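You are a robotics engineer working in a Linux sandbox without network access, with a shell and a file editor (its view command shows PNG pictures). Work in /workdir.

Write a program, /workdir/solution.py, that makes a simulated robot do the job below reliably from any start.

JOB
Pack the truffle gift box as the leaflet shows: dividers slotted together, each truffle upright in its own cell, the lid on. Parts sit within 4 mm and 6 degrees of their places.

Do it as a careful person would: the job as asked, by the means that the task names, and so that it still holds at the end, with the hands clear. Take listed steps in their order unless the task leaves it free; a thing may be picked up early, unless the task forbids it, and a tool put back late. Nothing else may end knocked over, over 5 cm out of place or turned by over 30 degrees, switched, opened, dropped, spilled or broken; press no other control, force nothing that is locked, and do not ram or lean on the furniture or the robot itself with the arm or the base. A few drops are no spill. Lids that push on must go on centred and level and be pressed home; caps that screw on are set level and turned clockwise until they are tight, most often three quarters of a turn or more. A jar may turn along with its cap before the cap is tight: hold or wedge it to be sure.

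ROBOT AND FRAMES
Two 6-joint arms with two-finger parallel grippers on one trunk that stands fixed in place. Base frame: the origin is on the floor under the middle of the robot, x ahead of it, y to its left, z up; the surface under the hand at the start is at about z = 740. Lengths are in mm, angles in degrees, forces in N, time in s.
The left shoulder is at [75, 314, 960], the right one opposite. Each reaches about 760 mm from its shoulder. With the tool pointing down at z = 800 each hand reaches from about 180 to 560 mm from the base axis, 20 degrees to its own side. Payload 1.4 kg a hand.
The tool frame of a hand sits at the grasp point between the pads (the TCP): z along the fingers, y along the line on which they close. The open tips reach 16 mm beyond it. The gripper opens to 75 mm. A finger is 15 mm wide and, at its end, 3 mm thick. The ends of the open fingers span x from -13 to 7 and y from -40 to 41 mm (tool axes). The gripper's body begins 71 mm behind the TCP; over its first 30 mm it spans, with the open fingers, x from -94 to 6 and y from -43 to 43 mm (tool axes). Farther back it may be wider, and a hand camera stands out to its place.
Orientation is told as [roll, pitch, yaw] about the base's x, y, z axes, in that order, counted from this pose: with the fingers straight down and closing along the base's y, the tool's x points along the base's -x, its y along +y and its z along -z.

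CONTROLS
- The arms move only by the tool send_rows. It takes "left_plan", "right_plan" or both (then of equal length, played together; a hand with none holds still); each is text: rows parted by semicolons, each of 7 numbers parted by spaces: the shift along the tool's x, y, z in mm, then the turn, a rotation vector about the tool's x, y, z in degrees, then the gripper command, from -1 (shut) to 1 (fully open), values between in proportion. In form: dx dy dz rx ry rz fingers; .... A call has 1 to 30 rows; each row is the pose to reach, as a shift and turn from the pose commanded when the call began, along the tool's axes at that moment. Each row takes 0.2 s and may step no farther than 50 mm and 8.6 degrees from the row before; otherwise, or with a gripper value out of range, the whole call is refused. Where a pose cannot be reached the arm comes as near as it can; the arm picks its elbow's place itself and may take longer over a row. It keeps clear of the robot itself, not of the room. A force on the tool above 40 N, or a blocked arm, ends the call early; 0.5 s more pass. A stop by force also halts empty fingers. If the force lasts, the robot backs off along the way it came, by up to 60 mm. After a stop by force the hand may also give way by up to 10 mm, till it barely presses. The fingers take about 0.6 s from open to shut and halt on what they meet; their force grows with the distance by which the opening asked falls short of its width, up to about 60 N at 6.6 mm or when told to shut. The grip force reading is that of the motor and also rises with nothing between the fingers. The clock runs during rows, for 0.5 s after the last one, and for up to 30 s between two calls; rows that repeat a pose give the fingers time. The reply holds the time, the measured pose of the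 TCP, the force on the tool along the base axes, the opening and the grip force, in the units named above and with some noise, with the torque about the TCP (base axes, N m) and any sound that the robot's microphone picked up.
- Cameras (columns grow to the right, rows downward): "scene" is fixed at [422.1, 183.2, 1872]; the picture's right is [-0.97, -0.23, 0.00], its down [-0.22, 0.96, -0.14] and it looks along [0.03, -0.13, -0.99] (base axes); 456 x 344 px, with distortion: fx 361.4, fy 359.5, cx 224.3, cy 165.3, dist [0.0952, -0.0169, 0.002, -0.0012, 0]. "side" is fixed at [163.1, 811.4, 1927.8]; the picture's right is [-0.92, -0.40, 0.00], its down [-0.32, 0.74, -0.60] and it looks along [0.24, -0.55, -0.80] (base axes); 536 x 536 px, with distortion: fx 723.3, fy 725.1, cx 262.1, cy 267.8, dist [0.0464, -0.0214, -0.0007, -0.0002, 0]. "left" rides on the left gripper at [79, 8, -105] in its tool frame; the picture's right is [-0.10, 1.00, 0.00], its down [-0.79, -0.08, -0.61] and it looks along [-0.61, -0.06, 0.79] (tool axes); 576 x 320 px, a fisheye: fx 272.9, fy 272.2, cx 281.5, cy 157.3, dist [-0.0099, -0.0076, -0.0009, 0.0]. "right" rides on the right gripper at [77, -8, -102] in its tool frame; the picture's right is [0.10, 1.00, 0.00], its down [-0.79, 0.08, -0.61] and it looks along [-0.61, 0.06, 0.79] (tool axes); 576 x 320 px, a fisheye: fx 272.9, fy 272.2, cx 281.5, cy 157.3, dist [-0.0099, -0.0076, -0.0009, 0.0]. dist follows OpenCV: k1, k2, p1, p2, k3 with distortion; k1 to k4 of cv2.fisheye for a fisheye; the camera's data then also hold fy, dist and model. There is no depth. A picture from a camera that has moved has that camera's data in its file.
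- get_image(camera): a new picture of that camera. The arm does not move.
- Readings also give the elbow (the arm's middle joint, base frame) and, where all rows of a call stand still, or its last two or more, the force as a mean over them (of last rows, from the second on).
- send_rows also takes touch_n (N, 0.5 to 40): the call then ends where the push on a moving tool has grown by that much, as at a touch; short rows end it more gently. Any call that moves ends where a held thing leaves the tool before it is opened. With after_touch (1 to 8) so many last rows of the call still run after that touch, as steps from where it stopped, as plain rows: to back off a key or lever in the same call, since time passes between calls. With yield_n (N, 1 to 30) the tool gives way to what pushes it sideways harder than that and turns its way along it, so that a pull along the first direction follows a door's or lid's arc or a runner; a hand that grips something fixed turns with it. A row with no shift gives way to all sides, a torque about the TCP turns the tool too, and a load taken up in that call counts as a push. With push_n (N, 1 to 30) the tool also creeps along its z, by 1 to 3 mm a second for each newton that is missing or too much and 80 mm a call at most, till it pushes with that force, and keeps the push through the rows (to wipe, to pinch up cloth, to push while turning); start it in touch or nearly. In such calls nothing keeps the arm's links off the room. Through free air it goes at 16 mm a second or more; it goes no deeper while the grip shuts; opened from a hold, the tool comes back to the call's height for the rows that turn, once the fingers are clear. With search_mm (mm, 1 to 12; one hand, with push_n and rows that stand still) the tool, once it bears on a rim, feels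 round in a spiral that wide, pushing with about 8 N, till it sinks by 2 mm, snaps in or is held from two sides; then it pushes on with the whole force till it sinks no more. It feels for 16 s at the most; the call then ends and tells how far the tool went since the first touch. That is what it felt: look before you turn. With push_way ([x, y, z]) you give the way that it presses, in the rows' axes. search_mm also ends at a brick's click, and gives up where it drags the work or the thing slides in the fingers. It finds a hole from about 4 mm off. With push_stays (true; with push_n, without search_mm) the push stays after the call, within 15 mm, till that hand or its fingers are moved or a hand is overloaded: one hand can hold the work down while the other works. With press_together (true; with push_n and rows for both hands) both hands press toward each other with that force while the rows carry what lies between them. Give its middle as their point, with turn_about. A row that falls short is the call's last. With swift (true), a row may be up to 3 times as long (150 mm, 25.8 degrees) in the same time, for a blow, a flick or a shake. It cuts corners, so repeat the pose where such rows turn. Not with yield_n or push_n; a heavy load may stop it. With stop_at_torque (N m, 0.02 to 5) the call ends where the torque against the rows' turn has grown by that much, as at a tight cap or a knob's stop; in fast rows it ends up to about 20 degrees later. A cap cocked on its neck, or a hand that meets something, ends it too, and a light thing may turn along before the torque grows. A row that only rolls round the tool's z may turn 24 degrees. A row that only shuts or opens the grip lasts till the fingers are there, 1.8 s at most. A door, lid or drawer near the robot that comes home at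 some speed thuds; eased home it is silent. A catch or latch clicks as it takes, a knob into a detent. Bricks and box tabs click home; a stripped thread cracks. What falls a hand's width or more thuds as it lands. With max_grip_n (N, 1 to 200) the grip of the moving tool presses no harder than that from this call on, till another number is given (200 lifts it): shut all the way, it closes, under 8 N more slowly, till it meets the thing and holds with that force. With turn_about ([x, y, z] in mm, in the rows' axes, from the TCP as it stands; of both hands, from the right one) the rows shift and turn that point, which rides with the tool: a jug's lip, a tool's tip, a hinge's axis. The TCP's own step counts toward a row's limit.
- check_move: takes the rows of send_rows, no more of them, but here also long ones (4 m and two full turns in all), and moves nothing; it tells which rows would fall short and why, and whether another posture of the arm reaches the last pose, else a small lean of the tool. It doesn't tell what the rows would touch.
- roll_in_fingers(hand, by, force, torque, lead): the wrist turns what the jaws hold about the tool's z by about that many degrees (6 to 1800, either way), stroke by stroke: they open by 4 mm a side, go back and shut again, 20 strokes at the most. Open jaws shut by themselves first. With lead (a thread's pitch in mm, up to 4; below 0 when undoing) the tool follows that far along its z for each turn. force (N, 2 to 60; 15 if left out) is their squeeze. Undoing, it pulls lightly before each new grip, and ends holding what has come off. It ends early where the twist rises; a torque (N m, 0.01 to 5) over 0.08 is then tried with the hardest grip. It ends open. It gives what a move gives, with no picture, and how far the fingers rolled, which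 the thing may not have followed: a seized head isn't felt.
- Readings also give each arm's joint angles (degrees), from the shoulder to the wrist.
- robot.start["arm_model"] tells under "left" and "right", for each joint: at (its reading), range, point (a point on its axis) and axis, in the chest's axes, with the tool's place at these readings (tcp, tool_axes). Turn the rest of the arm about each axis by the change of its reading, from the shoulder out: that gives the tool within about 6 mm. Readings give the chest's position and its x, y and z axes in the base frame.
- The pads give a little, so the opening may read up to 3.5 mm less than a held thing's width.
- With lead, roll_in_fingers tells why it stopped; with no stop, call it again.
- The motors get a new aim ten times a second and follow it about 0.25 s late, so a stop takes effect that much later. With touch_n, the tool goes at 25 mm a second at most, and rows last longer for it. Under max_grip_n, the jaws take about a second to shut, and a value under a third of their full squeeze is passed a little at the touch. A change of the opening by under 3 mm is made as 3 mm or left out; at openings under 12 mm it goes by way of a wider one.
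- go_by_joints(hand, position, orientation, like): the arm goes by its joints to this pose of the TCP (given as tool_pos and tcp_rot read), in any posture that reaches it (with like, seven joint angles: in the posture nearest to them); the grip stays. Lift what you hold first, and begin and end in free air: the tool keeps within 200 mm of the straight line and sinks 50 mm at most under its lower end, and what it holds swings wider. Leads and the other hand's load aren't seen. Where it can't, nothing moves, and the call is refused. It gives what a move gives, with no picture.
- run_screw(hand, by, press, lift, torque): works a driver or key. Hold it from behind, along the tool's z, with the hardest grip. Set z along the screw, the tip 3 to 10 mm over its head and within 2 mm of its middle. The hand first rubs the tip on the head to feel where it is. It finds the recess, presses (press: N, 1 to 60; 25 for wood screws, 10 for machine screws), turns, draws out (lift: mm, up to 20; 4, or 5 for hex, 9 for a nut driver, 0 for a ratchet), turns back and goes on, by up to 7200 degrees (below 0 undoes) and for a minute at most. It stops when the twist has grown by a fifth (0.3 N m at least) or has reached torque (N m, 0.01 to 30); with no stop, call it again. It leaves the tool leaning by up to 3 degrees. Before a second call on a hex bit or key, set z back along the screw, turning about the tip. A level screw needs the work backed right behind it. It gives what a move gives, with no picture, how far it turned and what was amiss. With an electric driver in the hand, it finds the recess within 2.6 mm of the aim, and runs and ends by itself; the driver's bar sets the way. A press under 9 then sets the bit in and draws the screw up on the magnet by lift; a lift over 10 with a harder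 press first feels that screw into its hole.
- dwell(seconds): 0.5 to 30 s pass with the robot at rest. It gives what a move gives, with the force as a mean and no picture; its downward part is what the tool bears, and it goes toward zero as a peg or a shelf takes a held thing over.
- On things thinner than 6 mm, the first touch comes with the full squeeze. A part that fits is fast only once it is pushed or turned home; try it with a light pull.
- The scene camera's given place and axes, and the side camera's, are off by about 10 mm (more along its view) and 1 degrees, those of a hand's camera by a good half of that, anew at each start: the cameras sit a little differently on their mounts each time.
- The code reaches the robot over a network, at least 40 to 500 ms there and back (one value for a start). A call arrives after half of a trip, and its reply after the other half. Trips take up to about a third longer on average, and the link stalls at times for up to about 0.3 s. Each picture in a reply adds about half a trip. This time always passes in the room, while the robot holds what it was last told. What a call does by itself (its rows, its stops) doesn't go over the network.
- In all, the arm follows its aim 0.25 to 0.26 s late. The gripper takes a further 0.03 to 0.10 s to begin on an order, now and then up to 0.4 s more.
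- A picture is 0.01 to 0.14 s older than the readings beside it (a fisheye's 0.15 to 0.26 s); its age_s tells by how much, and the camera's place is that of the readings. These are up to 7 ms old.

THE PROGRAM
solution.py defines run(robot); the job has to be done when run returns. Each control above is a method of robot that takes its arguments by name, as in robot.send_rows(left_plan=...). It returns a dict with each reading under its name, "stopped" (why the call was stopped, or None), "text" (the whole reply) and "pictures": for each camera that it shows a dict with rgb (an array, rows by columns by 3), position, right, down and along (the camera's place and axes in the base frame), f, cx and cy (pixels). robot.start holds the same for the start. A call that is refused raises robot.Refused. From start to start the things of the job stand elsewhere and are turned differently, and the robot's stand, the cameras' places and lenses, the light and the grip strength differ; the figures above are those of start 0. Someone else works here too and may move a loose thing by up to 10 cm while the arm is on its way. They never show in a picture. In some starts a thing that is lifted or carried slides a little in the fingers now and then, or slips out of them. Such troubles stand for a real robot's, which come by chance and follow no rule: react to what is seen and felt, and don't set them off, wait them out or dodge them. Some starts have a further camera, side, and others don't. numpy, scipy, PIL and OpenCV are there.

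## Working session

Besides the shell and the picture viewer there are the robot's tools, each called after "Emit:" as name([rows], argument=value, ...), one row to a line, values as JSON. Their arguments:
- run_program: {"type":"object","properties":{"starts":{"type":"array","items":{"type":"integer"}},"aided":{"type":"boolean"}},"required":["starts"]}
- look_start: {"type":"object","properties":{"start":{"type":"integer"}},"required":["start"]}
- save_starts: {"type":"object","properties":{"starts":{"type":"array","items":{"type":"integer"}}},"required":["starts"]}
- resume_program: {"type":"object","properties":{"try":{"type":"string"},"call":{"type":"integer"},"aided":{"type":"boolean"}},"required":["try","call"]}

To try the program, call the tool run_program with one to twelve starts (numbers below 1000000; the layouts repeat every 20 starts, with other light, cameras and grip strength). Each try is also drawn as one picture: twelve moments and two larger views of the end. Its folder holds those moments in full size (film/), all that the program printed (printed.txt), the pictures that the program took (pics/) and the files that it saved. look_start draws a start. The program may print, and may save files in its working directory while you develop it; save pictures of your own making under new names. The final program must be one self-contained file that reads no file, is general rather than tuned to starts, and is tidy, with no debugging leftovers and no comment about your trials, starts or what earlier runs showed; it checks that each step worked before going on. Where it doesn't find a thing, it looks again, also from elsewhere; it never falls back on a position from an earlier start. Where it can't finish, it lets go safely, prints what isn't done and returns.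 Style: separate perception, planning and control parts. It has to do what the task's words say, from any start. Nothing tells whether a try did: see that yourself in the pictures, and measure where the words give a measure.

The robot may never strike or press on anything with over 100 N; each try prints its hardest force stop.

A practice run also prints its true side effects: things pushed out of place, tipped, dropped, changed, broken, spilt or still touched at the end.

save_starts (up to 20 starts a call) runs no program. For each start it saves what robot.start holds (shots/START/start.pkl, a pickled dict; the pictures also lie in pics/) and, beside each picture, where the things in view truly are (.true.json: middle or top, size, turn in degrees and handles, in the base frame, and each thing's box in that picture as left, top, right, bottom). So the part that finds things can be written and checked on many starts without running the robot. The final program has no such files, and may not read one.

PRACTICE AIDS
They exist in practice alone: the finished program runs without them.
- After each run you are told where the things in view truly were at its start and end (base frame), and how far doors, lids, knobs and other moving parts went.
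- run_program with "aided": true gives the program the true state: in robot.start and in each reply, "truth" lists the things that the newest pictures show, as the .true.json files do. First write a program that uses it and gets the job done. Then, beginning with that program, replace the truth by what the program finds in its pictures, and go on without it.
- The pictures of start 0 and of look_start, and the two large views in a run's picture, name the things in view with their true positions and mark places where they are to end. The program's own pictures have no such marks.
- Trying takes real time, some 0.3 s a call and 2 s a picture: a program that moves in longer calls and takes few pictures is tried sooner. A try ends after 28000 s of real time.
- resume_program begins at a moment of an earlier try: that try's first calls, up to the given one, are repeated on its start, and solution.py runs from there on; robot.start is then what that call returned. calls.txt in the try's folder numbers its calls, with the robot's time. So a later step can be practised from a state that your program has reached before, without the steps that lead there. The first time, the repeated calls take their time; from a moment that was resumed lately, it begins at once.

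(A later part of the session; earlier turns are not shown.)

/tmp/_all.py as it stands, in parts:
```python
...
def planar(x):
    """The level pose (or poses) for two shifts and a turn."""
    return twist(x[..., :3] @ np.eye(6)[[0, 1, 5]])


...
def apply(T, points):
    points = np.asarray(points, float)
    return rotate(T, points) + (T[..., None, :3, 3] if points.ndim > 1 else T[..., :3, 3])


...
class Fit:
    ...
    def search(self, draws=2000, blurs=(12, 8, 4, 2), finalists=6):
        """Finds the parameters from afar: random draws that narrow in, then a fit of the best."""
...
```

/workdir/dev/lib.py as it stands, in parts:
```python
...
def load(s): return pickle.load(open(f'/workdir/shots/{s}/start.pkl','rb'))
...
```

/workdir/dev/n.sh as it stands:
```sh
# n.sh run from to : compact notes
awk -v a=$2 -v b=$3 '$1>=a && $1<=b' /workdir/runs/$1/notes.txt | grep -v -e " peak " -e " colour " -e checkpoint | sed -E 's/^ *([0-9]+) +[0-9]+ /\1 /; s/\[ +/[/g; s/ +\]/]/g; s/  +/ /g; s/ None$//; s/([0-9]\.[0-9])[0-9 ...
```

```bash
cd /workdir; cat dev/lib.py; cat dev/t25.py; wc notes.txt; ls dev | tr '\n' ' '; ls runs | tr '\n' ' '; df -h /workdir | tail -1
```

```text
import glob,pickle,json,sys
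_src=''.join(open(f).read() for f in sorted(glob.glob('/workdir/src/*.py')))
open('/tmp/_all.py','w').write(_src)
exec(compile(_src,'/tmp/_all.py','exec'))
np.set_printoptions(precision=2,suppress=True,linewidth=170)
def load(s): return pickle.load(open(f'/workdir/shots/{s}/start.pkl','rb'))
def from_rpy(a): return Rotation.from_euler('xyz',a,degrees=True).as_matrix()@FINGERS_DOWN
def read_pose(d,h): return pose(d[h+'_tool_pos'],from_rpy(d[h+'_tcp_rot']))
def draw(view,pts,sc=2,cols=None,crop=None):
    im=cv2.resize(view.rgb[...,::-1],None,fx=sc,fy=sc,interpolation=cv2.INTER_CUBIC)
    if not isinstance(pts,list): pts=[pts]
    for k,P in enumerate(pts):
        c=(cols or [(0,255,0),(255,0,255),(255,255,0),(0,0,255),(255,0,0)])[k%5]
        for u in view.pixels(P):
            x,y=np.rint((u+.5)*sc-.5).astype(int)
            if 0<=x<im.shape[1] and 0<=y<im.shape[0]: im[y:y+1+(sc>2),x:x+1+(sc>2)]=c
    if view.fisheye: im=im[::-1,::-1].copy()
    if crop: im=im[int(crop[1]*sc):int(crop[3]*sc),int(crop[0]*sc):int(crop[2]*sc)]
    return im
def sheet(ims,cols,out='/tmp/a.png'):
    H=max(i.shape[0] for i in ims);W=max(i.shape[1] for i in ims)
    ims=[cv2.copyMakeBorder(i,0,H-i.shape[0],0,W-i.shape[1],0) for i in ims]
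    while len(ims)%cols: ims.append(ims[0]*0)
    cv2.imwrite(out,np.vstack([np.hstack(ims[i:i+cols]) for i in range(0,len(ims),cols)]))
class ShapeFit(Fit):
    """place(x)-> list of Edges in camera frames; for identification only"""
    def __init__(s,views,place,spread):
        Fit.__init__(s,[(v,e,None) for v,e in zip(views,place(np.zeros(len(spread))))],spread);s.place=place;s.views=views
    def _outlines(s,x,stride=1): return [v.outline(e.points,e.tangents) for v,e in zip(s.views,s.place(x))]
    def _jacobian(s,at,normals):
        return np.stack([((np.vstack([v.pixels(e.points) for v,e in zip(s.views,s.place(s.x+0.01*d))])-at)*normals).sum(1)/0.01 for d in np.eye(len(s.x))],1)
NOM={'left':pose([79,7.8,-105],rot([-28.37,-31.35,91.73])),'right':pose([79,-7.8,-104.2],rot([-30.53,-27.72,81.08]))}
def note(*a,**k): pass
KIND={'gift box':BOX,'long divider':LONG_DIVIDER,'short divider':SHORT_DIVIDER}
def true_things(log):
    """all things ever listed, by rounded position (for static scenes)"""
    out={}
    for e in log:
        for t in e['truth'] or []:
            out[(t['name'],tuple(t['centre']))]=t
    return list(out.values())
def true_part(t):
    n=t['name'];sh=KIND.get(n) or (TRUFFLE if 'truffle' in n else LID if 'lid' in n else None)
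    return sh and (sh,flat_pose(*t['centre'][:2],t['foot_top_z'][0],t['yaw']))
def logged_view(e):
    v=View(e['pic']);st=e['state'][e['cam']]
    for hull in hand_hulls(e['read'][e['cam']+'_gripper_width']): v.hide(apply(inverse(st['mount']),hull),3)
    v.pose=st['pose']@st['mount'];return v
def show_fit(fit,sc=1.5):
    ims={}
    for (view,_,_),(at,_),shown,good in zip(fit.sights,fit._outlines(fit.x),fit.shown,fit.matched):
        im=ims.setdefault(id(view.rgb),cv2.resize(view.rgb[...,::-1],None,fx=sc,fy=sc,interpolation=cv2.INTER_CUBIC))
        for u,g in zip(at[shown],good[shown]):
            x,y=np.rint((u+.5)*sc-.5).astype(int);im[y:y+2,x:x+2]=(0,255,0) if g else (0,0,255)
    return [i[::-1,::-1] for i in ims.values()]
def restore(path,robot=None):
    class U(pickle.Unpickler):
        def persistent_load(s,k): return robot if k=='robot' else {} if k=='reply' else globals()[k]
    return U(open(path,'rb')).load()[1]
def site_of(L):
    s=Site(L['shape'],globals()[L['shape']]); s.pose=L['pose']; s.things=[Thing(k,globals()[n],T) for k,n,T in L['things']]; return s
class StubArm:
    def __init__(s,e): s.hand=e['cam']; s.pose=e['state'][s.hand]['pose']; s.opening=e['read'][s.hand+'_gripper_width']; s.load=None
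    def correct(s,c): s.pose=displaced(s.pose,c)
def stub_eye(e):
    eye=Eye.__new__(Eye); eye.arm=StubArm(e); eye.mount=e['state'][e['cam']]['mount']; eye.picture=lambda:View(e['pic'])
    for sh,T in held_of(e.get('look',{'held':[]})): eye.arm.load=Thing('x',sh,None); eye.arm.load.held=T
    return eye
def held_of(L): return [(globals()[n],T) for n,T in L['held']]
MAT=TRAY
exec(open('dev/lib.py').read())
import time
def note(tag,*a,fit=None):
    if tag=='locate': print('   ',*[np.round(v,2) if not isinstance(v,str) else v for v in a]); FITS.append(fit)
FITS=[]
for run,n,sp in (('025_start109',69,[(NEAR,),(FAR,)]),('025_start109',123,[(FAR,)]),('025_start106',85,[(NEAR,),((4,1.5,1.2,0.3),)]),('025_start104',None,[])):
    log=pickle.load(open(f'runs/{run}/log.pkl','rb'))
    for e in log:
        if e['n']==n:
            for s in sp:
                print(run,n,s); t=time.time(); stub_eye(e).look(site_of(e['look']),s); print('    %.1fs'%(time.time()-t))
sheet([show_fit(f,1.1)[0] for f in FITS],2)
0 0 0 notes.txt
base.py cam.py crop.py dbg.py e1.py e2.py e3.py e4.py e5.py e6.py e7.py e8.py e9.py ed.py fing.py fing2.py g1.py g10.py g2.py g3.py g4.py g5.py g6.py g7.py g8.py g9.py kin0.py lib.py mk.sh mont.py n.sh names.py old3.py plot.py shapes0.py sum.py t1.py t10.py t11.py t12.py t13.py t14.py t15.py t16.py t17.py t18.py t19.py t2.py t20.py t21.py t22.py t23.py t24.py t25.py t3.py t4.py t5.py t6.py t7.py t8.py t9.py truth.py 002_start0 003_start0 004_start0 005_start0 006_start11 006_start13 006_start5 006_start8 007_start13 007_start8 008_start13 009_start13 010_start13 011_start13 012_start13 012_start8 013_start13 013_start8 014_start13 015_start13 016_start13 017_start13 017_start8 018_start13 018_start8 019_start8 020_start8 021_start8 022_start13 022_start8 023_start13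 024_start0 024_start1 024_start2 024_start3 025_start104 025_start105 025_start106 025_start107 025_start109 025_start110 025_start111 025_start112 /dev/vda        252G  4.5G   77G   6% /
```

```bash
cd /workdir; sh dev/n.sh 025_start112 283 316 200
```

```text
283 locate left left tray 0.8 [-0.1 0.1 -0.1 0.1 -0.2 0.0]
283 fit coconut 1.0 [-0.0 -0.0 0. 0.]
284 move left [381.2 319.9 776.2] [-0.6 0.5 0.3 -0.4 -0.0 0.3] [-0.8 0.1 1.9] 46.10
285 locate left left tray 0.8 [-0.1 1.1 0.1 0.5 -0.0 -0.1]
285 fit coconut 0.9 [0.0 -0.0 0. -0.]
285 reach [-0.6 -0.5 1.0 -0.5 -0.2 0.3]
286 move left [382.1 320.7 776.8] [0.6 1.0 0.2 -0.1 -0.0 0.1] [-0.1 -1. 0.4] 27.00
287 move left [381.4 320.5 833.6] [-0.1 0.8 -2.9 -0.1 -0.0 0.1] [-0.2 0. -2.8] 26.60
288 move left [409.5 82.2 822.0] [1.4 1.3 0.1 0.1 -0.5 0.4] [-3. 2.4 0.7] 26.60
289 locate left box 0.8 [0.0 -0.2 -0.2 4. -0.6 -0.7]
289 in_hand 0.7 [0.6 -0.0 -0.8 -0. 0. 0.] [0.7 0.1 0.5 0.0 0.0 0.0]
290 move left [408.0 81.8 799.0] [-0.0 0.9 0.3 0.1 0.2 0.2] [0.2 0.2 0.7] 26.60
291 locate left box 0.8 [0.5 -0.6 -0.2 0.1 0.0 -0.0]
291 offset [-0.9 -0.1 24.5 -0.2 0.1 0.5] [(410, 17, 759, -87, 0)] [(408, 81, 785, 176, 3)]
292 move left [407.1 80.7 778.1] [-0.6 0.4 -0.5 0.1 0.0 0.1] [0.8 0.4 2.3] 26.60
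293 move left [407.3 79.5 777.8] [-0.4 -0.8 -0.8 0.1 0.0 -0.] [-2.4 1.2 0.6] 31.70
294 move left [407.8 80.3 821.0] [0.0 0. -2.6 0.1 0.0 -0.1] [-0.6 -0.2 -2.1] 31.70
295 locate left box 0.8 [-0.4 0.3 0.1 -1.1 0.0 0.1]
295 fit coconut 0.9 [-0.7 -0.7 0. -0.]
295 placed [-0.7 -0.7] 0.5 [(410, 17, 759, -87, 0)] [(406, 80, 760, 176, 0)]
295 step place a coconut
296 move left [384.6 377.4 805.2] [0.7 -0.2 -0.6 -0.1 0.3 -0.5] [2.5 0.3 -0.5] 45.70
297 locate left left tray 0.8 [-0.1 -0.6 -0.1 0. -0.0 -0.1]
297 fit coconut 0.9 [-0.0 0.1 0. 0.]
298 move left [383.4 375.4 776.4] [-0.2 -1.8 0.5 -0.2 -0.0 -0.2] [-0.1 1.1 2.8] 45.70
299 locate left left tray 0.8 [-0.0 -0.1 0.0 0.1 -0.0 -0.0]
299 fit coconut 0.9 [-0.0 0.0 -0. -0.]
299 reach [0.0 -1.8 0.9 -0.2 -0.1 -0.3]
300 move left [383.9 376.0 775.3] [0.3 -0.3 -0.9 -0.1 -0.0 0.0] [-0.3 0.2 -0.3] 27.40
301 move left [384.4 377.6 834.3] [0.8 1.2 -1.9 -0.1 -0.0 0.2] [1.9 -0.6 -2.2] 27.40
302 move left [450.8 -6.1 821.1] [1.7 0.5 -0.6 -0.3 0.0 -0.1] [-3. 4.1 -0.5] 27.40
303 locate left box 0.7 [-1.7 1.1 0.6 -1.5 -0.4 0.3]
303 in_hand 0.9 [-0.2 -0.0 1.5 -0. 0. -0.] [0.6 0.1 0.5 0.0 0.0 0.0]
304 move left [451.6 -3.2 797.8] [0.2 1.1 1.5 0.0 0.0 -0.0] [-0.2 0.1 1.6] 27.40
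305 move left [450.8 -3.5 796.5] [-0.5 0.8 0.2 0.1 0.2 -0.] [-3. 2.5 -0.4] 27.40
306 locate left box 0.8 [0.7 -0.8 0.0 -0.0 -0.0 0.1]
306 offset [0.4 1.4 24.2 0.0 0.3 -0.0] [(410, 17, 759, -87, 0)] [(454, 0, 785, -102, 0)]
307 move left [450.5 -4.1 796.1] [0.0 1.0 -0.0 -0.0 0.4 -0.0] [-0.8 1.7 1.7] 27.40
308 move left [450.9 -5.3 796.2] [0.4 -0.1 0.0 0.0 0.0 0.1] [-1.3 1.8 1.2] 27.40
309 move left [451.9 -6.0 776.4] [1.4 -0.8 0.2 -0.0 -0.0 0.1] [0.1 1.3 1.1] 27.40
310 move left [450.1 -5.1 774.4] [0.6 -0.5 -1.7 0.0 0.1 0.1] [-1. 1.5 -0.2] 27.40
311 move left [450.7 -5.1 774.0] [1.2 -0.5 -2.1 -0. -0.2 0.1] [2.3 -1. 0.6] 32.00
312 move left [450.2 -4.8 818.3] [0.7 -0.2 -2.8 0.0 -0.1 0.0] [-0.7 -0.1 -2.1] 32.00
313 locate left box 0.4 [-0.0 -0.1 -0.3 -1.1 0.3 -0.2]
313 fit coconut 0.7 [0.8 0.9 0. 0.]
313 placed [0.8 0.9] 0.7 [(410, 17, 759, -87, 0)] [(454, 0, 760, -101, 0)]
313 step place a coconut
314 move left [385.2 433.5 805.6] [-0.9 -1.4 -0.2 -0.4 -0.1 0.5] [-4. -1. 0.4] 34.90
315 locate left left tray 0.3 [-9.5 -14.3 1.1 2.4 0.5 -0.1]
315 TROUBLE place a coconut lost sight of the left tray
316 move left [279.8 309.5 867.8] [-0.1 -0.4 -2.1 0.1 -0.3 -0.6] [-0.5 0.4 -0.7] 35.30
```

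```bash
cd /workdir; cat > dev/t26.py <<'E'
import glob,re,sys,numpy as np
np.set_printoptions(precision=2,suppress=True,linewidth=170)
def arrs(l): return [np.array(a.split(),float) for a in re.findall(r'\[([-\d. e]+)\]',l)]
rows=[]
for r in sorted(sum((glob.glob(f'/workdir/runs/{a}*') for a in sys.argv[1:]),[])):
    L=open(r+'/notes.txt').read().splitlines()
    for i,l in enumerate(L):
        if ' placed ' in l:
            m=arrs(l)[0]; al=float(re.search(r'\] (-?[\d.]+)',l).group(1))
            mv=[x for x in L[max(0,i-12):i] if ' move ' in x]
            off=[x for x in L[max(0,i-16):i] if ' offset ' in x][-1]
            rows.append((r[-3:],int(l.split()[0]),mv[-1].split()[3],m,al,arrs(mv[-3])[1][:3],arrs(mv[-3])[2],arrs(mv[-2])[1][:3],arrs(off)[0][:2]))
M=np.array([r[3] for r in rows]);A=np.array([r[4] for r in rows])
print(len(M),'mean',M.mean(0),'sd',M.std(0),'radial pct',np.percentile(np.hypot(*M.T),[50,80,90,95,99]))
for r in rows:
    if np.hypot(*r[3])>2.2: print(*r)
E
python dev/t26.py 024 025
```

```text
Traceback (most recent call last):
  File "/workdir/dev/t26.py", line 11, in <module>
    off=[x for x in L[max(0,i-16):i] if ' offset ' in x][-1]
        ~~~~~~~~~~~~~~~~~~~~~~~~~~~~~~~~~~~~~~~~~~~~~~~~^^^^
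IndexError: list index out of range
```

```bash
cd /workdir; sh dev/n.sh 025_start110 64 92 190; python dev/t24.py 2>&1 | tail -30
```

```text
64 move left [542.2 370.4 776.9] [-0.8 -0.5 -0.0 -0.1 0.4 -0.1] [-2.9 0.1 1.4] 13.70
65 move left [542.9 370.0 776.4] [0.2 -0.6 -0.5 0.0 0.0 -0.2] [-4.4 0.8 0.1] 1.60
66 move left [542.7 370.3 785.0] [0.0 -0.3 -3.9 0.0 0.1 -0.1] [-0.3 0.3 -2.4] 1.60
67 move left [542.1 369.1 829.7] [-0.5 -1.5 -4.2 0.0 0.2 -0.2] [-1.1 -0.7 -1.2] 1.60
68 move left [380.6 33.0 836.9] [2.0 0.0 2.9 -0.3 -0.2 -0.0] [-3.6 3.1 -0.2] 1.50
69 locate left box 0.8 [1.5 4.1 -0.9 -0.3 -0.2 -0.3]
69 card -2.0 61.3 82.38
70 move left [374.9 34.5 775.5] [-0.6 1.3 8.6 0.1 0.0 0.4] [-0.8 -0.3 13.4] 1.50
71 locate left box 0.9 [-1.2 1.7 -0.1 0.9 0.1 0.0]
71 level [0.0 -0. -2.3 -0.0 -0.2 0.] [(385, 14, 756, -66, 0)]
72 move left [376.9 32.8 805.0] [1.3 -0.2 -1.3 -0.1 -0.0 0.3] [1. -0.7 -2.6] 1.50
73 locate left box 0.8 [-1.4 1.5 -0.1 -1.4 0.1 0.1]
74 move left [381. 33.7 804.6] [-1.8 0.4 0.2 0.0 0.2 0.4] [-1. 0.8 -1.] 1.50
75 locate left box 0.8 [-0.4 -0.6 -0.1 0. 0.1 0.0]
75 offset [-0.7 -2.2 0.1 -0.2 0.3 0.5] [(405, 12, 759, -91, 0)] [(382, 12, 784, -90, 0)]
76 move left [382.9 34.1 804.5] [-2.1 1.5 0.4 0.2 0.3 0.2] [0. 0.4 -1.5] 1.50
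77 locate left box 0.9 [0.9 -0.8 0.2 -0.0 0.0 0.0]
77 offset [-0.2 -1.5 0.2 -0.1 0.1 -0.3] [(405, 12, 759, -91, 0)] [(382, 12, 784, -91, 0)]
78 move left [383.4 33.4 803.9] [-3.0 1.0 0.2 0.2 0.2 -0.1] [2.2 -2.6 -1.6] 1.50
79 locate left box 0.9 [-0.0 0.2 -0.0 0.2 -0.0 0.0]
79 offset [0.0 -0.8 -0.4 0.0 0.0 -0.3] [(405, 12, 759, -91, 0)] [(383, 11, 784, -91, 0)]
80 move left [384.4 34.3 804.1] [-2.8 1.9 -0.2 0.1 0.1 -0.2] [-0.4 0. 0.] 1.50
81 locate left box 0.9 [0.8 -0.7 0.2 0.0 0.0 -0.0]
81 offset [-0.0 -0.6 -0.3 0.0 -0. -0.3] [(405, 12, 759, -91, 0)] [(383, 12, 784, -91, 0)]
82 move left [385.5 33.9 794.5] [-1.7 1.5 5.7 0.2 -0.0 -0.2] [-0.5 -0.5 6.5] 1.50
83 move left [383.8 34.5 833.8] [-0.8 0.1 -2.5 0.2 -0.0 -0.3] [0.9 -0.4 -2.] 1.50
84 move left [375.5 33.2 837.3] [-0.4 0.4 0.9 -0.0 -0.3 -0.3] [-2.4 1.2 0.7] 1.50
85 locate left box 0.8 [0.4 -0.3 0.0 0.3 -0.2 -0.2]
85 card 0.7 60.6 78.66
86 move left [374.3 35.4 775.3] [-1.6 1.5 5.9 0.2 0.0 -0.1] [-0.1 -1.2 8.8] 1.50
87 locate left box 0.9 [-1.4 2.0 -0.1 0.6 0.1 0.1]
87 level [-0. -0. 0.3 0.0 -0.4 -0.] [(384, 15, 756, -67, 0)]
88 move left [375.1 34.3 804.9] [-0.9 0.6 -1.2 0.0 -0. -0.0] [1.5 -1.1 -1.5] 1.50
89 locate left box 0.8 [-1.5 2.3 -0.1 -0.6 -0.0 0.1]
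90 move left [381.5 34.2 803.8] [-1.1 0.2 -0.3 0.1 0.6 0.5] [0.6 -0.6 -1.1] 1.50
91 locate left box 0.9 [-0.3 -0.9 -0.2 -0.0 0.1 -0.0]
91 offset [-0.6 -2.1 -0.2 -0.5 0.3 0.8] [(405, 12, 759, -91, 0)] [(382, 13, 784, -90, 1)]
92 move left [382.4 33.2 804.5] [-2.2 -0.2 0.3 0.1 0.8 0.3] [3.1 -2.5 -0.6] 1.50
runs/024_start2
   78 off -0.39 yaw -0.40 | inhand y -0.41 yaw -0.21 (sup 0.78 n 37 dev [0.44 0.39]) | descent dx  0.10 dz -11.6 dyaw -0.10 F  1.0
  103 off -0.33 yaw -0.42 | inhand y -0.16 yaw  0.02 (sup 0.76 n 37 dev [0.4  0.36]) | descent dx -0.20 dz -13.6 dyaw  0.00 F  1.2
runs/024_start3
   77 off -1.00 yaw -0.07 | inhand y -0.26 yaw -0.26 (sup 0.82 n 38 dev [0.42 0.41]) | descent dx  0.40 dz -11.5 dyaw  0.00 F  0.8
  109 off -0.52 yaw -0.00 | inhand y  0.00 yaw  0.03 (sup 0.84 n 38 dev [0.4  0.39]) | descent dx  0.30 dz -12.5 dyaw -0.10 F  0.8
runs/025_start104
   81 off -0.46 yaw -0.31 | inhand y -0.37 yaw -0.15 (sup 0.95 n 38 dev [0.39 0.35]) | descent dx  0.10 dz -12.9 dyaw  0.01 F  1.4
  116 off -0.28 yaw -0.04 | inhand y -0.13 yaw -0.06 (sup 1.00 n 37 dev [0.4  0.37]) | descent dx -0.20 dz -13.8 dyaw -0.10 F  0.9
runs/025_start105
   77 off -0.81 yaw -0.07 | inhand y  0.10 yaw  0.25 (sup 0.82 n 38 dev [0.43 0.4 ]) | descent dx  0.10 dz -11.1 dyaw -0.11 F  1.5
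  103 off -0.16 yaw -0.05 | inhand y  0.17 yaw  0.36 (sup 0.89 n 37 dev [0.41 0.38]) | descent dx -0.10 dz -12.6 dyaw -0.10 F  1.2
runs/025_start106
   78 off -0.74 yaw -0.05 | inhand y -0.21 yaw -0.07 (sup 0.97 n 36 dev [0.39 0.35]) | descent dx  0.20 dz -12.9 dyaw  0.00 F  0.2
  146 off -0.59 yaw -0.35 | inhand y -0.38 yaw -0.22 (sup 0.85 n 39 dev [0.35 0.33]) | descent dx  1.22 dz -16.1 dyaw  0.09 F  1.1
runs/025_start107
   80 off  0.45 yaw -0.00 | inhand y -0.64 yaw -0.09 (sup 0.65 n 37 dev [0.54 0.46]) | descent dx  0.20 dz -13.3 dyaw  0.00 F  0.4
  106 off -0.32 yaw  0.22 | inhand y -0.57 yaw -0.06 (sup 0.86 n 37 dev [0.45 0.4 ]) | descent dx -0.20 dz -13.6 dyaw -0.11 F  1.1
runs/025_start109
   75 off -0.41 yaw  0.39 | inhand y -1.12 yaw  0.12 (sup 0.96 n 45 dev [0.31 0.33]) | descent dx  0.79 dz -13.0 dyaw -0.08 F  1.2
  101 off -0.21 yaw  0.04 | inhand y -0.32 yaw -0.16 (sup 1.00 n 38 dev [0.4  0.37]) | descent dx  0.20 dz -16.0 dyaw -0.31 F  1.7
runs/025_start110
   81 off -0.62 yaw -0.31 | inhand y -0.37 yaw -0.23 (sup 0.88 n 41 dev [0.34 0.32]) | descent dx  1.10 dz  -9.6 dyaw  0.00 F  6.5
   95 off  0.27 yaw -0.21 | inhand y -0.35 yaw -0.23 (sup 1.00 n 40 dev [0.36 0.34]) | descent dx  0.59 dz -11.1 dyaw -0.11 F  5.5
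runs/025_start111
   78 off -0.59 yaw -0.17 | inhand y -0.32 yaw -0.00 (sup 0.97 n 37 dev [0.42 0.37]) | descent dx  0.30 dz -13.7 dyaw -0.10 F  1.7
  102 off -0.35 yaw  0.13 | inhand y -0.35 yaw -0.21 (sup 0.86 n 37 dev [0.43 0.38]) | descent dx  0.00 dz -13.0 dyaw -0.10 F  0.7
runs/025_start112
   79 off -0.36 yaw  0.04 | inhand y -0.09 yaw  0.01 (sup 0.74 n 38 dev [0.39 0.36]) | descent dx -0.70 dz -11.9 dyaw  0.00 F  1.7
  102 off -0.79 yaw -0.00 | inhand y -0.00 yaw  0.15 (sup 0.97 n 39 dev [0.36 0.33]) | descent dx -0.30 dz -12.4 dyaw  0.00 F  1.9
```

```bash
cd /workdir; sed -i 's/L\[max(0,i-16):i\]/L[:i]/; s/L\[max(0,i-12):i\]/L[:i]/' dev/t26.py; python dev/t26.py 024 025;  sh dev/n.sh 025_start110 93 102 190; cat dev/t24.py
```

```text
122 mean [-0.23  0.43] sd [1.29 1.19] radial pct [1.25 2.19 2.75 3.09 5.41]
rt0 312 left [-1.32  1.84] 0.46 [-0.2   0.2  -0.17] [ 1.8 -1.3  0.1] [-0.2  -0.4   0.33] [1.62 1.05]
rt1 376 left [-2.85 -0.1 ] 0.32 [-0.24  0.73 -0.7 ] [ 0.7 -0.6  0.3] [-0.24  0.13 -0.1 ] [1.23 0.24]
rt1 413 left [1.77 2.11] 2.48 [-0.62  0.59  0.42] [-0.7  0.   1.7] [ 0.58 -0.31 -0.78] [2.15 0.86]
rt2 380 left [-0.88  2.27] 1.43 [-0.3   0.97 -0.46] [ 0.1 -1.6  0.8] [ 0.7   0.47 -0.66] [-0.14 -0.01]
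rt3 388 left [-0.05  2.36] 2.02 [-0.66  2.67 -1.44] [-3.2  3.   0.7] [-0.26  2.27 -1.04] [-1.43 -0.31]
104 329 left [-2.82  0.77] 0.59 [ 0.56 -0.88 -3.2 ] [ 1.2 -0.4 -1.7] [ 0.16 -1.13  0.57] [ 1.58 -0.36]
104 409 left [2.25 0.29] 2.18 [ 1.09 -0.26  0.97] [-2.4  0.1  1.3] [ 1.09 -0.06  0.77] [-1.62  0.65]
105 246 left [1.66 2.61] 1.23 [0.75 0.92 1.27] [0.5 0.4 1.4] [0.85 0.62 0.97] [-1.22 -0.52]
105 346 left [-1.18  2.04] 0.17 [ 0.53  0.53 -0.91] [-1.9  1.5  1.4] [ 0.43  0.23 -2.81] [-0.14  0.55]
106 288 left [ 4.25 -1.01] 0.46 [-0.85  1.08  0.62] [0.3 0.4 1.1] [-0.35  1.28  0.12] [ 1.21 -0.63]
106 315 left [-3.97 -1.1 ] -2.5 [ 0.65 -0.45 -0.03] [-0.2 -0.2  0.5] [ 0.85  0.25 -0.23] [ 0.33 -0.26]
106 398 left [-2.77  0.27] 0.61 [0.56 1.34 1.32] [ 0.3 -0.9  1. ] [0.06 1.34 1.02] [-1.22  0.48]
106 430 left [-0.92  2.05] 1.08 [-0.56  1.24 -0.1 ] [-0.3 -0.1  1.3] [-0.36  0.74 -0.2 ] [-1.23 -1.16]
106 453 left [ 2.42 -5.82] 1.31 [-0.67  0.59 -4.18] [ 2.3 -0.4 -2.7] [ 1.08 -1.04  1.11] [-0.43 -0.32]
106 505 left [2.08 5.29] -0.39 [ 1.6  -1.35  0.29] [ 0.7 -0.2 -1.3] [-0.29 -1.29  1.6 ] [ 0.14 -0.28]
107 226 left [-2.83  1.55] 1.01 [-1.28  0.45  0.46] [-4.2  2.   0.4] [-0.98  0.35  0.46] [-0.36 -0.64]
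107 282 left [2.66 0.69] 2.5 [1.2  0.04 0.36] [0.  0.4 1.8] [ 1.7  -0.16  0.46] [-1.74  0.13]
107 299 left [1.7  2.41] 1.83 [-0.15 -0.17  1.71] [-0.4  0.   2.1] [0.15 0.33 1.51] [-1.57 -0.47]
107 444 left [-1.06  2.01] 1.21 [-0.67  0.53 -0.1 ] [-0.4  0.2  1.6] [-0.17  0.63 -0.3 ] [-1.25  0.29]
111 273 left [-1.95 -2.18] 0.89 [ 0.11  0.85 -0.05] [-3.3  3.5  0.8] [0.81 0.85 0.55] [-0.31 -1.17]
111 329 left [-0.23 -2.21] 2.27 [-0.66 -0.1   1.19] [-1.2  1.4  0.7] [-1.56  0.5  -0.31] [-0.85 -0.9 ]
111 403 left [2.45 2.29] 2.5 [ 0.81  1.35 -0.91] [-4.4  2.1  1.7] [ 1.11  0.85 -0.51] [0.34 0.22]
111 422 left [-2.05 -1.83] 0.78 [ 0.33 -0.73  1.43] [-0.6  0.5  2. ] [ 0.63 -0.83  1.33] [0.91 1.16]
112 224 left [-1.99  1.64] 0.74 [-0.4   0.65 -0.92] [ 1.7 -1.   1.3] [-0.1   0.85 -0.92] [ 0.66 -0.67]
112 281 left [1.75 1.44] 1.0 [ 0.41 -0.62  3.05] [ 0.  -0.5  1.9] [-0.59 -1.22  2.85] [-0.54 -2.31]
93 locate left box 0.9 [-0.2 0.1 -0.0 0.2 0.0 0.2]
93 offset [0.2 -1.4 0.3 -0.4 0.0 -0.1] [(405, 12, 759, -91, 0)] [(383, 12, 784, -91, 1)]
94 move left [384.1 33.8 804.6] [-1.7 0.1 0.5 0.1 0.6 0.2] [2.9 -3. -1.4] 1.50
95 locate left box 0.9 [0.1 -0.3 0.0 -0.0 -0.0 -0.0]
95 offset [0.0 0.2 0.3 0.2 -0.0 -0.2] [(405, 12, 759, -91, 0)] [(384, 12, 784, -91, 0)]
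96 move left [384.6 34.1 793.5] [-1.1 0.4 5.7 0.4 -0.0 0.1] [0. -0.7 5.5] 1.50
97 move left [384.4 34.9 787.4] [-1.3 1.2 16.6 0.7 0.0 0.1] [-2.9 -1.5 24.7] 1.50
98 locate left box 0.9 [2.5 -0.2 0.3 3.8 -0.1 -0.5]
98 offset [0.8 0.9 14.9 1.3 0.4 -0.6] [(405, 12, 759, -91, 0)] [(385, 12, 769, -91, 6)]
99 move left [383.4 33.9 834.1] [-0.3 0.3 -2. 0.3 0.1 -0.1] [0.5 0.2 -3.6] 1.50
100 move left [374.9 30.9 836.6] [-0.0 -1.0 0.4 0.0 -0.1 -0.2] [-3.1 3.3 -1.9] 1.50
101 locate left box 0.3 [13.5 -24.7 24.7 -1.6 -0.1 -0.7]
101 TROUBLE place a long divider lost sight of the box
102 move left [278.2 310.2 870.8] [-1.7 0.2 0.8 0.1 0.3 0.3] [3.7 0.9 -1.9] 1.50
exec(open('dev/lib.py').read())
import re
for run in sorted(glob.glob('runs/02[45]*')):
  log=pickle.load(open(f'{run}/log.pkl','rb'))
  N=[l.split(None,3) for l in open(run+'/notes.txt')]
  off={int(l[0]):np.array(re.search(r'\[(.*?)\]',l[3]).group(1).split(),float) for l in N if l[2]=='offset'}
  mv={int(l[0]):[np.array(s.split(),float) for s in re.findall(r'\[(.*?)\]',l[3])[:3]] for l in N if l[2]=='move'}
  print(run)
  for e in log:
    L=e.get('look')
    if L and e['n'] in off and L['held'] and L['held'][0][0]=='LONG_DIVIDER' and abs(off[e['n']][2])<3 and e['n']+1 in mv and e['n']-1 in mv and mv[e['n']+1][0][2]<mv[e['n']-1][0][2]-7:
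        v=logged_view(e); mount=e['state'][e['cam']]['mount']; sh,held=held_of(L)[0]; start=inverse(mount)@held
        ed=visible_edges([(sh,np.eye(4))],inverse(start)[:3,3])
        f=Fit([(v.golden,ed,lambda x:start@planar(x))],(0.01,1,1),slack=1.3).refine((3,2,2))
        o=off[e['n']]; a,b=mv[e['n']-1],mv[e['n']+1]; d=b[0]-a[0]
        print('  %3d off %5.2f yaw %5.2f | inhand y %5.2f yaw %5.2f (sup %.2f n %d dev %s) | descent dx %5.2f dz %5.1f dyaw %5.2f F %4.1f'%(e['n'],o[1],o[5],f.x[1],f.x[2],f.support,f.shown[0].sum(),f.deviation[1:].round(2),d[0],d[2],b[1][5]-a[1][5],b[2][2]))
```

```bash
cd /workdir; cat > dev/t26.py <<'E'
import glob,re,sys,numpy as np
np.set_printoptions(precision=1,suppress=True,linewidth=170)
def arrs(l): return [np.array(a.split(),float) for a in re.findall(r'\[([-\d. e]+)\]',l)]
allr=[]
for r in sorted(sum((glob.glob(f'/workdir/runs/{a}*') for a in sys.argv[1:]),[])):
    L=open(r+'/notes.txt').read().splitlines(); rows=[]
    for i,l in enumerate(L):
        if ' placed ' in l:
            m=arrs(l)[0]; al=float(re.search(r'\] (-?[\d.]+)',l).group(1))
            loc=arrs([x for x in L[:i] if ' locate ' in x][-1])[0]
            ih=arrs([x for x in L[:i] if ' in_hand ' in x][-1])[0]
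            rows.append((m[0]-al,m[1],al,ih[0],ih[2]))
    if rows:
        R=np.array(rows); allr.append(R[:12]); print(r[-3:],'x',R[:12,0],'y',R[:12,1])
R=np.vstack(allr); print(R.mean(0),R.std(0)); print(np.corrcoef(R.T).round(2)*100)
print('within-run sd',np.sqrt(np.mean([a.var(0) for a in allr],0)))
F=np.array([a[:,:2] for a in allr if len(a)==12]); print('by cell',F.mean(0).T, (F-F.mean(0)).std((0,1)))
E
python dev/t26.py 024 025
```

```text
rt0 x [-1.6 -1.9  0.1 -0.3 -0.5 -0.  -1.8  0.2 -1.6 -0.5  0.3 -1. ] y [-0.2  0.5 -1.   1.9  1.4  0.2  1.8 -0.6  1.2 -0.2  0.8  1.2]
rt1 x [-1.1 -0.2 -1.2 -0.3 -0.4 -1.5 -0.6  0.7 -0.1 -3.2 -3.  -0.7] y [ 1.  -1.1  0.7 -0.3 -0.5  0.3  2.   1.2  0.8 -0.1  0.7  2.1]
rt2 x [-1.7 -2.3 -1.1 -0.2 -2.  -0.6 -1.7 -1.1 -2.9 -0.9 -2.3 -2.5] y [-0.1  0.8  0.2  1.4  0.1 -0.7 -0.1  0.1 -0.7  0.1  2.3  0.7]
rt3 x [ 0.5 -1.4 -1.2 -0.7 -1.2 -2.6 -0.4 -3.  -2.  -3.7 -1.5 -2.1] y [ 0.6 -0.7 -0.7  0.   0.9  0.1  0.2 -0.1  1.4 -0.1  1.   2.4]
104 x [-1.4 -2.3 -0.1 -0.2 -0.3 -0.6 -3.4 -3.4 -1.2 -2.2  0.1 -2.4] y [ 0.5  0.8  0.5  1.  -0.3 -0.2  0.8  1.6  1.1 -1.3  0.3  1.7]
105 x [-1.7 -2.6 -1.2  0.4 -0.3 -0.5 -0.  -1.3 -1.5 -1.1 -1.  -2.7] y [ 0.5  0.9  0.3  2.6  0.   1.   0.1  2.   0.9  1.   1.7 -0.7]
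106 x [-1.6  0.5  3.8 -1.5 -0.9 -2.1  0.1 -3.4 -0.4 -2.   1.1  2.5] y [ 0.2 -0.1 -1.  -1.1  0.1 -0.3  0.3  0.3  0.4  2.  -5.8  5.3]
107 x [-2.5 -3.8 -2.8  0.2 -0.1 -1.9 -1.  -0.1 -0.4 -1.7 -0.7 -2.2] y [-0.3  1.6  0.4  0.7  2.4 -0.8  0.5 -0.   0.8 -0.6  0.5  0.5]
111 x [-0.8 -1.5 -0.4 -1.5 -2.8 -2.3 -2.5 -2.7 -2.2 -2.8 -3.  -0. ] y [-1.   0.8 -0.2  1.  -2.2 -0.1 -2.2  0.8  1.2  0.3  0.2  2.3]
112 x [-1.5 -2.7 -0.  -1.2  0.8 -1.3  0.1] y [-0.8  1.6 -0.2  0.4  1.4 -0.8  0.9]
[-1.2  0.4  1.   0.8 -0.3] [1.3 1.2 0.7 0.9 0.8]
[[100.   3. -23. -32.   5.]
 [  3. 100.   9.  14.  10.]
 [-23.   9. 100.   6.  12.]
 [-32.  14.   6. 100.  16.]
 [  5.  10.  12.  16. 100.]]
within-run sd [1.2 1.2 0.6 0.9 0.8]
by cell [[-1.3 -1.7 -0.4 -0.5 -0.9 -1.3 -1.3 -1.6 -1.4 -2.  -1.1 -1.2]
 [ 0.1  0.4 -0.1  0.8  0.2 -0.   0.4  0.6  0.8  0.1  0.2  1.7]] [1.2 1.1]
```

```bash
cd /workdir; sh dev/n.sh 025_start106 82 104 170; for r in runs/02[45]*; do grep " offset " $r/notes.txt | head -14 | awk -F'[][]' '{split($2,a," "); if (a[3]<6 && a[3]>-6) printf "%s:%s,%s,%s ", substr($1,1,4),a[2],a[3],a[6]}' | tr -s ' '; echo; done
```

```text
82 move left [390.7 40.4 771.2] [-1.1 -0.2 5.1 -0.1 0. 0.1] [-2. 0.4 1.1] 15.60
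83 move left [390.6 40.0 818.0] [-1.2 -0.6 2.0 -0.1 0.1 -0.0] [-0.4 -0.1 -1.3] 15.60
83 step place a long divider
84 move left [571.1 370.9 824.5] [-2.4 -2.1 2.5 -0.2 -0.1 0.3] [8.5 0.3 -1.] 15.60
85 locate left left tray 0.9 [-9.0 1.1 0.1 10.1 -0.0 -2.4]
85 fit long divider 0.9 [-0.2 0.2 0.1 0.5]
86 move left [566.6 372.9 795.3] [1.9 -2.4 4.3 0.1 -0.3 -0.2] [-3. -0.9 8.1] 15.50
87 locate left left tray 0.9 [10.7 1.2 0.1 -8.1 0.2 2.1]
87 fit long divider 0.9 [0.2 2.5 0.0 -1.2]
88 move left [567.6 374.0 784.1] [-10.2 -1.7 7.8 0.1 2.7 -0.2] [1.8 -2.6 16.7] 15.20
89 move left [570.3 375.0 784.1] [-7.5 -0.7 7.6 0.0 1.6 0.4] [-6.1 -5.5 23.4] 15.00
90 move left [568.9 375.7 780.2] [-8.9 -0.0 3.7 0.1 1.7 0.5] [-10.1 -6.6 30.3] 14.60
91 move left [570.3 375.9 779.6] [-7.5 0.1 3.1 0.0 1.8 0.5] [-6.1 -6.5 31.1] 14.60
92 move left [577.2 376.2 779.0] [6.8 0.3 -1. 0.0 -1.6 -0.0] [-9.2 -6.3 30.4] 0.00
93 move left [578.7 376.5 784.3] [8.3 0.6 -7.8 -0.1 -2.2 -0.0] [-9.3 -5.4 21.6] 0.00
94 move left [592.9 381.9 811.5] [25.9 5.8 -26.3 -0.4 -7.4 -1.1] [0.8 -0.2 -1.4] 0.40
94 TROUBLE place a long divider the left arm doesn't get there
95 move left [282.8 309.8 869.1] [2.8 -0.1 -0.9 -0.1 -0.4 -0.4] [1.1 0.3 -0.4] 0.40
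96 card -8.0 9.6 3.68
96 TROUBLE place a long divider the long divider isn't in the fingers
97 move left [281.6 309.4 869.1] [-1. -0.0 -0.2 0.0 0.0 -0.0] [2.6 0.3 -0.7] 16.40
99 move left [350.2 65.8 850.1] [-0.6 1. 0.2 0.2 0.1 0.5] [-1.5 1.3 0.1] 75.00
100 locate left box 0.9 [0.9 -0.0 0.4 2.0 -0.1 0.3]
101 move left [365.5 394.5 867.8] [1.5 -2.1 -2.2 0.4 -0.3 0.4] [-3. -1. -0.7] 75.00
102 locate left left tray 0.9 [-4.0 -3.9 0.0 -0.1 0.1 -0.1]
103 move left [331.6 339.9 869.8] [-0.8 0.4 -0.1 -0.3 0.1 -0.4] [3.8 0.4 -0.1] 75.00
104 locate left left tray 0.7 [1.6 -1.4 -0.0 -0.4 0.0 -0.2]
 78:0.6,-0.22,0.58 80:-0.38,0.14,-0.26 83:-0.15,0.8,-0.35 102:-0.67,-0.54,0.88 104:-0.71,0.09,-0.23 107:-0.39,0.23,-0.34 133:-0.95,-1.09,0.46 135:-0.51,-0.08,-0.36 138:-0.63,-0.15,-0.49 157:-1.02,1.97,0.37 159:-0.76,0.85,0.03 162:0.08,-0.26,-0.17 182:-2.82,3.13,-0.7 184:-0.91,-0.3,-0.04 
 76:-0.44,0.56,1.47 78:1.45,2.27,-0.17 80:-0.56,-0.67,-0.33 83:-0.59,-0.62,-0.26 113:0.09,0.76,0.79 115:-0.11,-0.81,0.24 118:0.36,-0.42,-0.11 143:-0.11,1.54,0.11 146:-0.85,0.18,-0.06 166:-3.57,-0.54,-0.18 168:-0.94,0.19,-0.02 171:0.69,0.,0.18 190:0.3,2.,0.14 193:0.07,0.21,-0.22 
 76:-0.17,0.2,0.82 78:-0.39,0.13,-0.4 81:-0.13,0.22,-0.53 99:-0.67,-0.38,1.29 101:-1.25,-0.98,0.23 103:-0.33,0.33,-0.42 106:-0.63,0.09,-0.45 131:-0.15,0.37,0.52 134:0.48,0.3,0.22 153:2.62,0.6,0.3 155:1.05,1.76,0.07 158:-0.66,-0.33,-0.15 176:-3.61,1.82,-0.59 178:1.89,1.98,0.09 
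 75:0.05,1.77,0.82 77:-1.,-1.65,-0.07 80:-0.84,-0.46,-0.19 107:-0.68,-1.11,0.89 109:-0.52,-0.27,-0. 112:-0.34,-0.31,-0.26 138:1.3,-0.53,0.44 140:0.33,-0.17,0.32 143:-0.52,-0.07,0.1 162:-2.28,1.36,-0.19 164:0.2,0.96,0.06 167:0.72,-0.18,0.1 185:0.14,0.61,0.18 188:0.64,-0.13,0.26 
 75:-1.47,-0.44,0.51 77:-0.77,-0.,-0.37 79:-0.84,0.53,-0.37 81:-0.46,0.11,-0.31 84:0.17,0.11,-0.22 114:-0.65,-1.41,1.09 116:-0.28,0.11,-0.04 119:-0.65,-0.12,-0.26 144:0.34,-0.93,0.51 147:0.46,1.27,0.28 166:-0.32,0.71,0.13 169:-1.12,0.53,-0.19 187:-2.07,0.71,-0.38 189:1.88,0.49,-0.12 
 75:-0.87,-1.16,0.87 77:-0.81,-0.52,-0.07 80:-0.18,0.28,-0.28 101:0.09,-1.54,1.33 103:-0.16,0.33,-0.05 106:-0.56,0.15,-0.25 132:-0.08,-0.83,0.34 135:0.05,0.3,0.18 154:0.73,-0.02,0.38 157:-0.01,0.64,0.24 175:0.17,2.6,-0.3 178:0.07,-2.3,-0.1 
 76:0.15,0.34,1.16 78:-0.74,0.36,-0.05 81:-0.37,1.27,-0.33 142:2.29,-1.78,0.78 144:-1.89,0.31,-0.25 146:-0.59,1.77,-0.35 149:0.47,-0.31,-0.18 181:0.18,1.61,0.8 184:-0.7,-0.12,0.32 204:-1.35,1.22,-0.53 206:-0.28,0.15,0.1 209:0.82,0.5,0.55 230:0.1,1.99,0.38 233:-0.22,-0.36,0.34 
 78:-1.03,-0.46,0.58 80:0.45,0.83,-0. 83:0.25,0.01,-0.35 104:-0.61,-0.18,1.03 106:-0.32,-0.22,0.22 109:-0.34,0.2,-0.08 135:1.16,0.51,0.67 137:1.33,1.11,-0.15 139:-0.74,0.71,-0.41 142:-0.88,0.03,-0.56 160:1.35,1.27,0.31 162:-1.63,0.31,-0.32 164:-0.25,1.76,-0.33 167:0.19,-0.41,-0.29 
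 75:-0.41,-0.53,0.39 78:0.47,0.29,0.14 97:2.28,0.43,0.93 99:-1.92,-0.08,0.08 101:-0.21,1.95,0.04 104:-0.29,0.86,-0.43 129:1.95,-1.18,0.39 131:1.82,1.93,0.2 133:-0.33,-0.98,-0.05 145:2.06,-0.06,0.66 147:1.81,0.64,0.04 149:0.05,0.75,-0.15 
 75:-2.2,0.19,0.56 77:-1.58,0.28,-0.39 79:-0.85,-0.46,-0.37 81:-0.62,-0.33,-0.31 91:-2.13,-0.26,0.83 93:-1.41,0.36,-0.14 95:0.27,0.32,-0.21 
 76:-0.35,-0.35,0.96 78:-0.59,-0.26,-0.17 81:-0.32,0.15,-0.35 100:-0.66,0.19,0.65 102:-0.35,-0.39,0.13 105:-0.33,0.25,-0.02 130:1.2,0.03,0.32 132:-0.52,-0.56,-0.15 135:-0.56,0.39,-0.36 156:0.76,1.02,0.17 159:-0.35,0.42,0.03 179:-1.98,1.95,-0.24 181:0.83,-0.71,0.12 184:1.38,0.66,0.31 
 77:0.29,0.19,0.71 79:-0.36,-0.34,0.04 82:-0.42,0.35,-0.24 100:-0.72,-0.39,1.13 102:-0.79,0.07,-0. 105:-0.67,0.11,-0.12 131:0.76,0.28,0.5 133:1.25,2.45,0.32 135:-1.41,0.2,-0.51 137:-0.83,0.13,-0.5 141:-0.34,0.18,-0.16 159:-1.06,1.06,0.01 162:-1.26,0.13,-0.15 180:-1.16,3.78,-0.06 
```

```bash
cd /workdir; cat > dev/t27.py <<'E'
exec(open('dev/lib.py').read())
# consistency of the tray model with the truth: rigid fit of things, residuals, and the tray's own offset
for run in sorted(glob.glob('runs/02[45]*')):
  log=pickle.load(open(f'{run}/log.pkl','rb')); k=0
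  for e in log:
    L=e.get('look')
    if L and L['shape']=='TRAY' and len(L['things'])>5 and e['truth']:
        k+=1
        if k not in (1,6): continue
        P=np.array([T[:2,3] for _,_,T in L['things']]); W=apply(L['pose'],np.c_[P,0*P[:,0]])[:,:2]
        tt=[t for t in e['truth'] if 'truffle' in t['name'] or 'divider' in t['name']]; C=np.array([t['centre'][:2] for t in tt],float)
        d=np.linalg.norm(W[:,None]-C,axis=2); j=d.argmin(1); ok=d.min(1)<22
        f=lambda x:(apply(L['pose']@planar(x),np.c_[P,0*P[:,0]])[ok,:2]-C[j[ok]]).ravel()
        x=least_squares(f,np.zeros(3),loss='soft_l1').x; r=f(x).reshape(-1,2)
        print(run[-4:],e['n'],'x',x.round(1),' '.join('%s%+.0f%+.0f'%(L['things'][i][0][0],*r[n]) for n,i in enumerate(np.where(ok)[0])))
E
python dev/t27.py
```

```text
art0 52 x [ 2.1 14.3  0.7] l-2+2 l-1-2 c+0-0 c+0-0 c+0-0 c-0+0 c+0+0 c+0-0 r+0-0 r+0+0 c+0-0 c+1+0
art0 87 x [-0.1 12.7  1. ] l-1-2 c+0-0 c+0+1 c-0-0 c-0-0 c+1+0 c+0+0 r+0+0 r+0+1 c-0-0 c+1+1
art1 52 x [ 1.3 -5.   0.8] l+2-2 l-4+3 c+0-0 c-0-0 c-0+0 c+0+0 r-0-0 c+0+1 c-0+0 c+0-0 r+0-1 c+0-0
art1 87 x [ 1.4 -9.4  0.3] l-4+2 c+0-0 c-0-0 c+0+0 c+0+0 r-0-0 c+0+1 c-0+0 c+0-0 r+1-1 c+0-0
art2 52 x [-0.4  5.1  1. ] l+2-1 l-2+2 c-0-0 c-0-0 c-0+0 c-0-0 r+0-0 r+0-0 c+0-0 c+0+0 c+0-0 c+0+0
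art2 85 x [0.1 1.2 0.4] l-1+1 c+0-0 c-1-0 c-1+0 c-0-0 r+0-1 r+1-1 c+0+0 c+0+0 c-0+0 c+1+1
art3 52 x [ 1.9 -1.8  0.7] l-2-2 l-2+2 c+0-0 c-0+0 c+0-0 r+0+0 c+0-0 r+1+0 c+0-0 c+0-0 c+0+0 c+1+0
art3 84 x [ 1.9 -4.5  0.4] l-2+1 c+0-0 c-0-0 c-1-0 r+0+0 c-0-0 r+1+0 c-0-0 c-0-0 c+1+0 c+1+0
t104 52 x [-0.5  7.1  1.6] l-1+2 l+2-0 c-0+0 c-0+0 c-0+0 c+0-0 r-0-0 c-0+0 c-0-0 r+0-1 c+0+1 c+0-0
t104 88 x [-0.4  2.5  1.3] l+0+1 c-0+0 c-1+0 c-0+0 c+0-0 r-0-0 c-0-0 c+0-1 r+0-0 c-0+0 c+0-0
t105 52 x [ 0.3 -3.5  0. ] l-0+1 l-2+0 c-0-0 c+0-0 c-0-0 c+0+0 c-0+0 c+0+0 r-0-0 c+0+0 r+1-0 c+0+0
t105 84 x [-1.3 -2.7  0.4] l-1+1 c-0-0 c-0+0 c-0-0 c+0+0 c+0-0 c-0-0 r+1-0 c-0-0 r+0-0 c+0-0
t106 52 x [-6.7 -4.6  2.2] l-1-1 l-1-1 c+0-0 c+0-0 c-0-0 c-1+0 c+0+0 c+0+0 c+1+0 r+0+0 c-0+1 r+0+1
t106 85 x [ -7.  -10.4   2.1] l-2-2 c+0-0 c+0-0 c-0-0 c-1+0 c+0+0 c+0+0 c+0+0 r+0+0 c-0+1 r+1+0
t107 52 x [-1.4  2.8  1.3] l-1+2 l-1-1 c-0-0 c-0-0 c+0-0 c-0+0 c+0-0 c+0+0 r+0+0 c+0+0 r+0+0 c+0+0
t107 87 x [-2.2 -0.5  1.5] l-1-1 c-0-1 c-0-1 c-0+0 c-0-0 c+0+0 c+0+0 r+0+0 c+0+0 r+0+0 c+0+0
t109 52 x [ 1.1 16.1  0.8] l-1+1 l-1-1 c-0-0 c+0-0 c+0-0 c+0-0 c-0-0 c+0+0 c+0-0 c+0+0 r+0+0 r+0+0
t109 82 x [-1.  15.   0.8] l-1-1 c+0-0 c-0-0 c-0-0 c+0-0 c-1-0 c-0+1 c+0-0 c+0-0 r+0+1 r+1+1
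t110 52 x [2.  1.7 1.3] l-2-1 l-1-1 c-0+0 c+1-0 c+0-0 c+0-0 r-0+0 r+0+0 c+0+0 c+0+0 c+1+1 c+0+0
t111 52 x [2.7 4.5 0.8] l+2+1 l-1-1 c-0-0 c-0-0 c-0-0 c-0+0 r+0+0 c-0+0 c-0+0 r+0+0 c+0+0 c+0+0
t111 85 x [3.5 3.  0.9] l-0-1 c-0-0 c+0-0 c-0-0 c-1+0 r+0+1 c+0-0 c+0-0 r+0+1 c+0+0 c-0+0
t112 52 x [-0.6  2.4  0.7] l+1+0 l-1+0 c-0+0 c-0-0 c-0-0 c-1-0 c+0-0 r+0-0 c-0-0 c+0-0 c+0+1 r+0+0
t112 86 x [0.7 1.1 0.7] l+2+1 c-1+0 c+0-0 c-0-0 c-1+0 c+1-0 r+1+0 c-1-0 c-0-0 c+0+0 r+0+0
```

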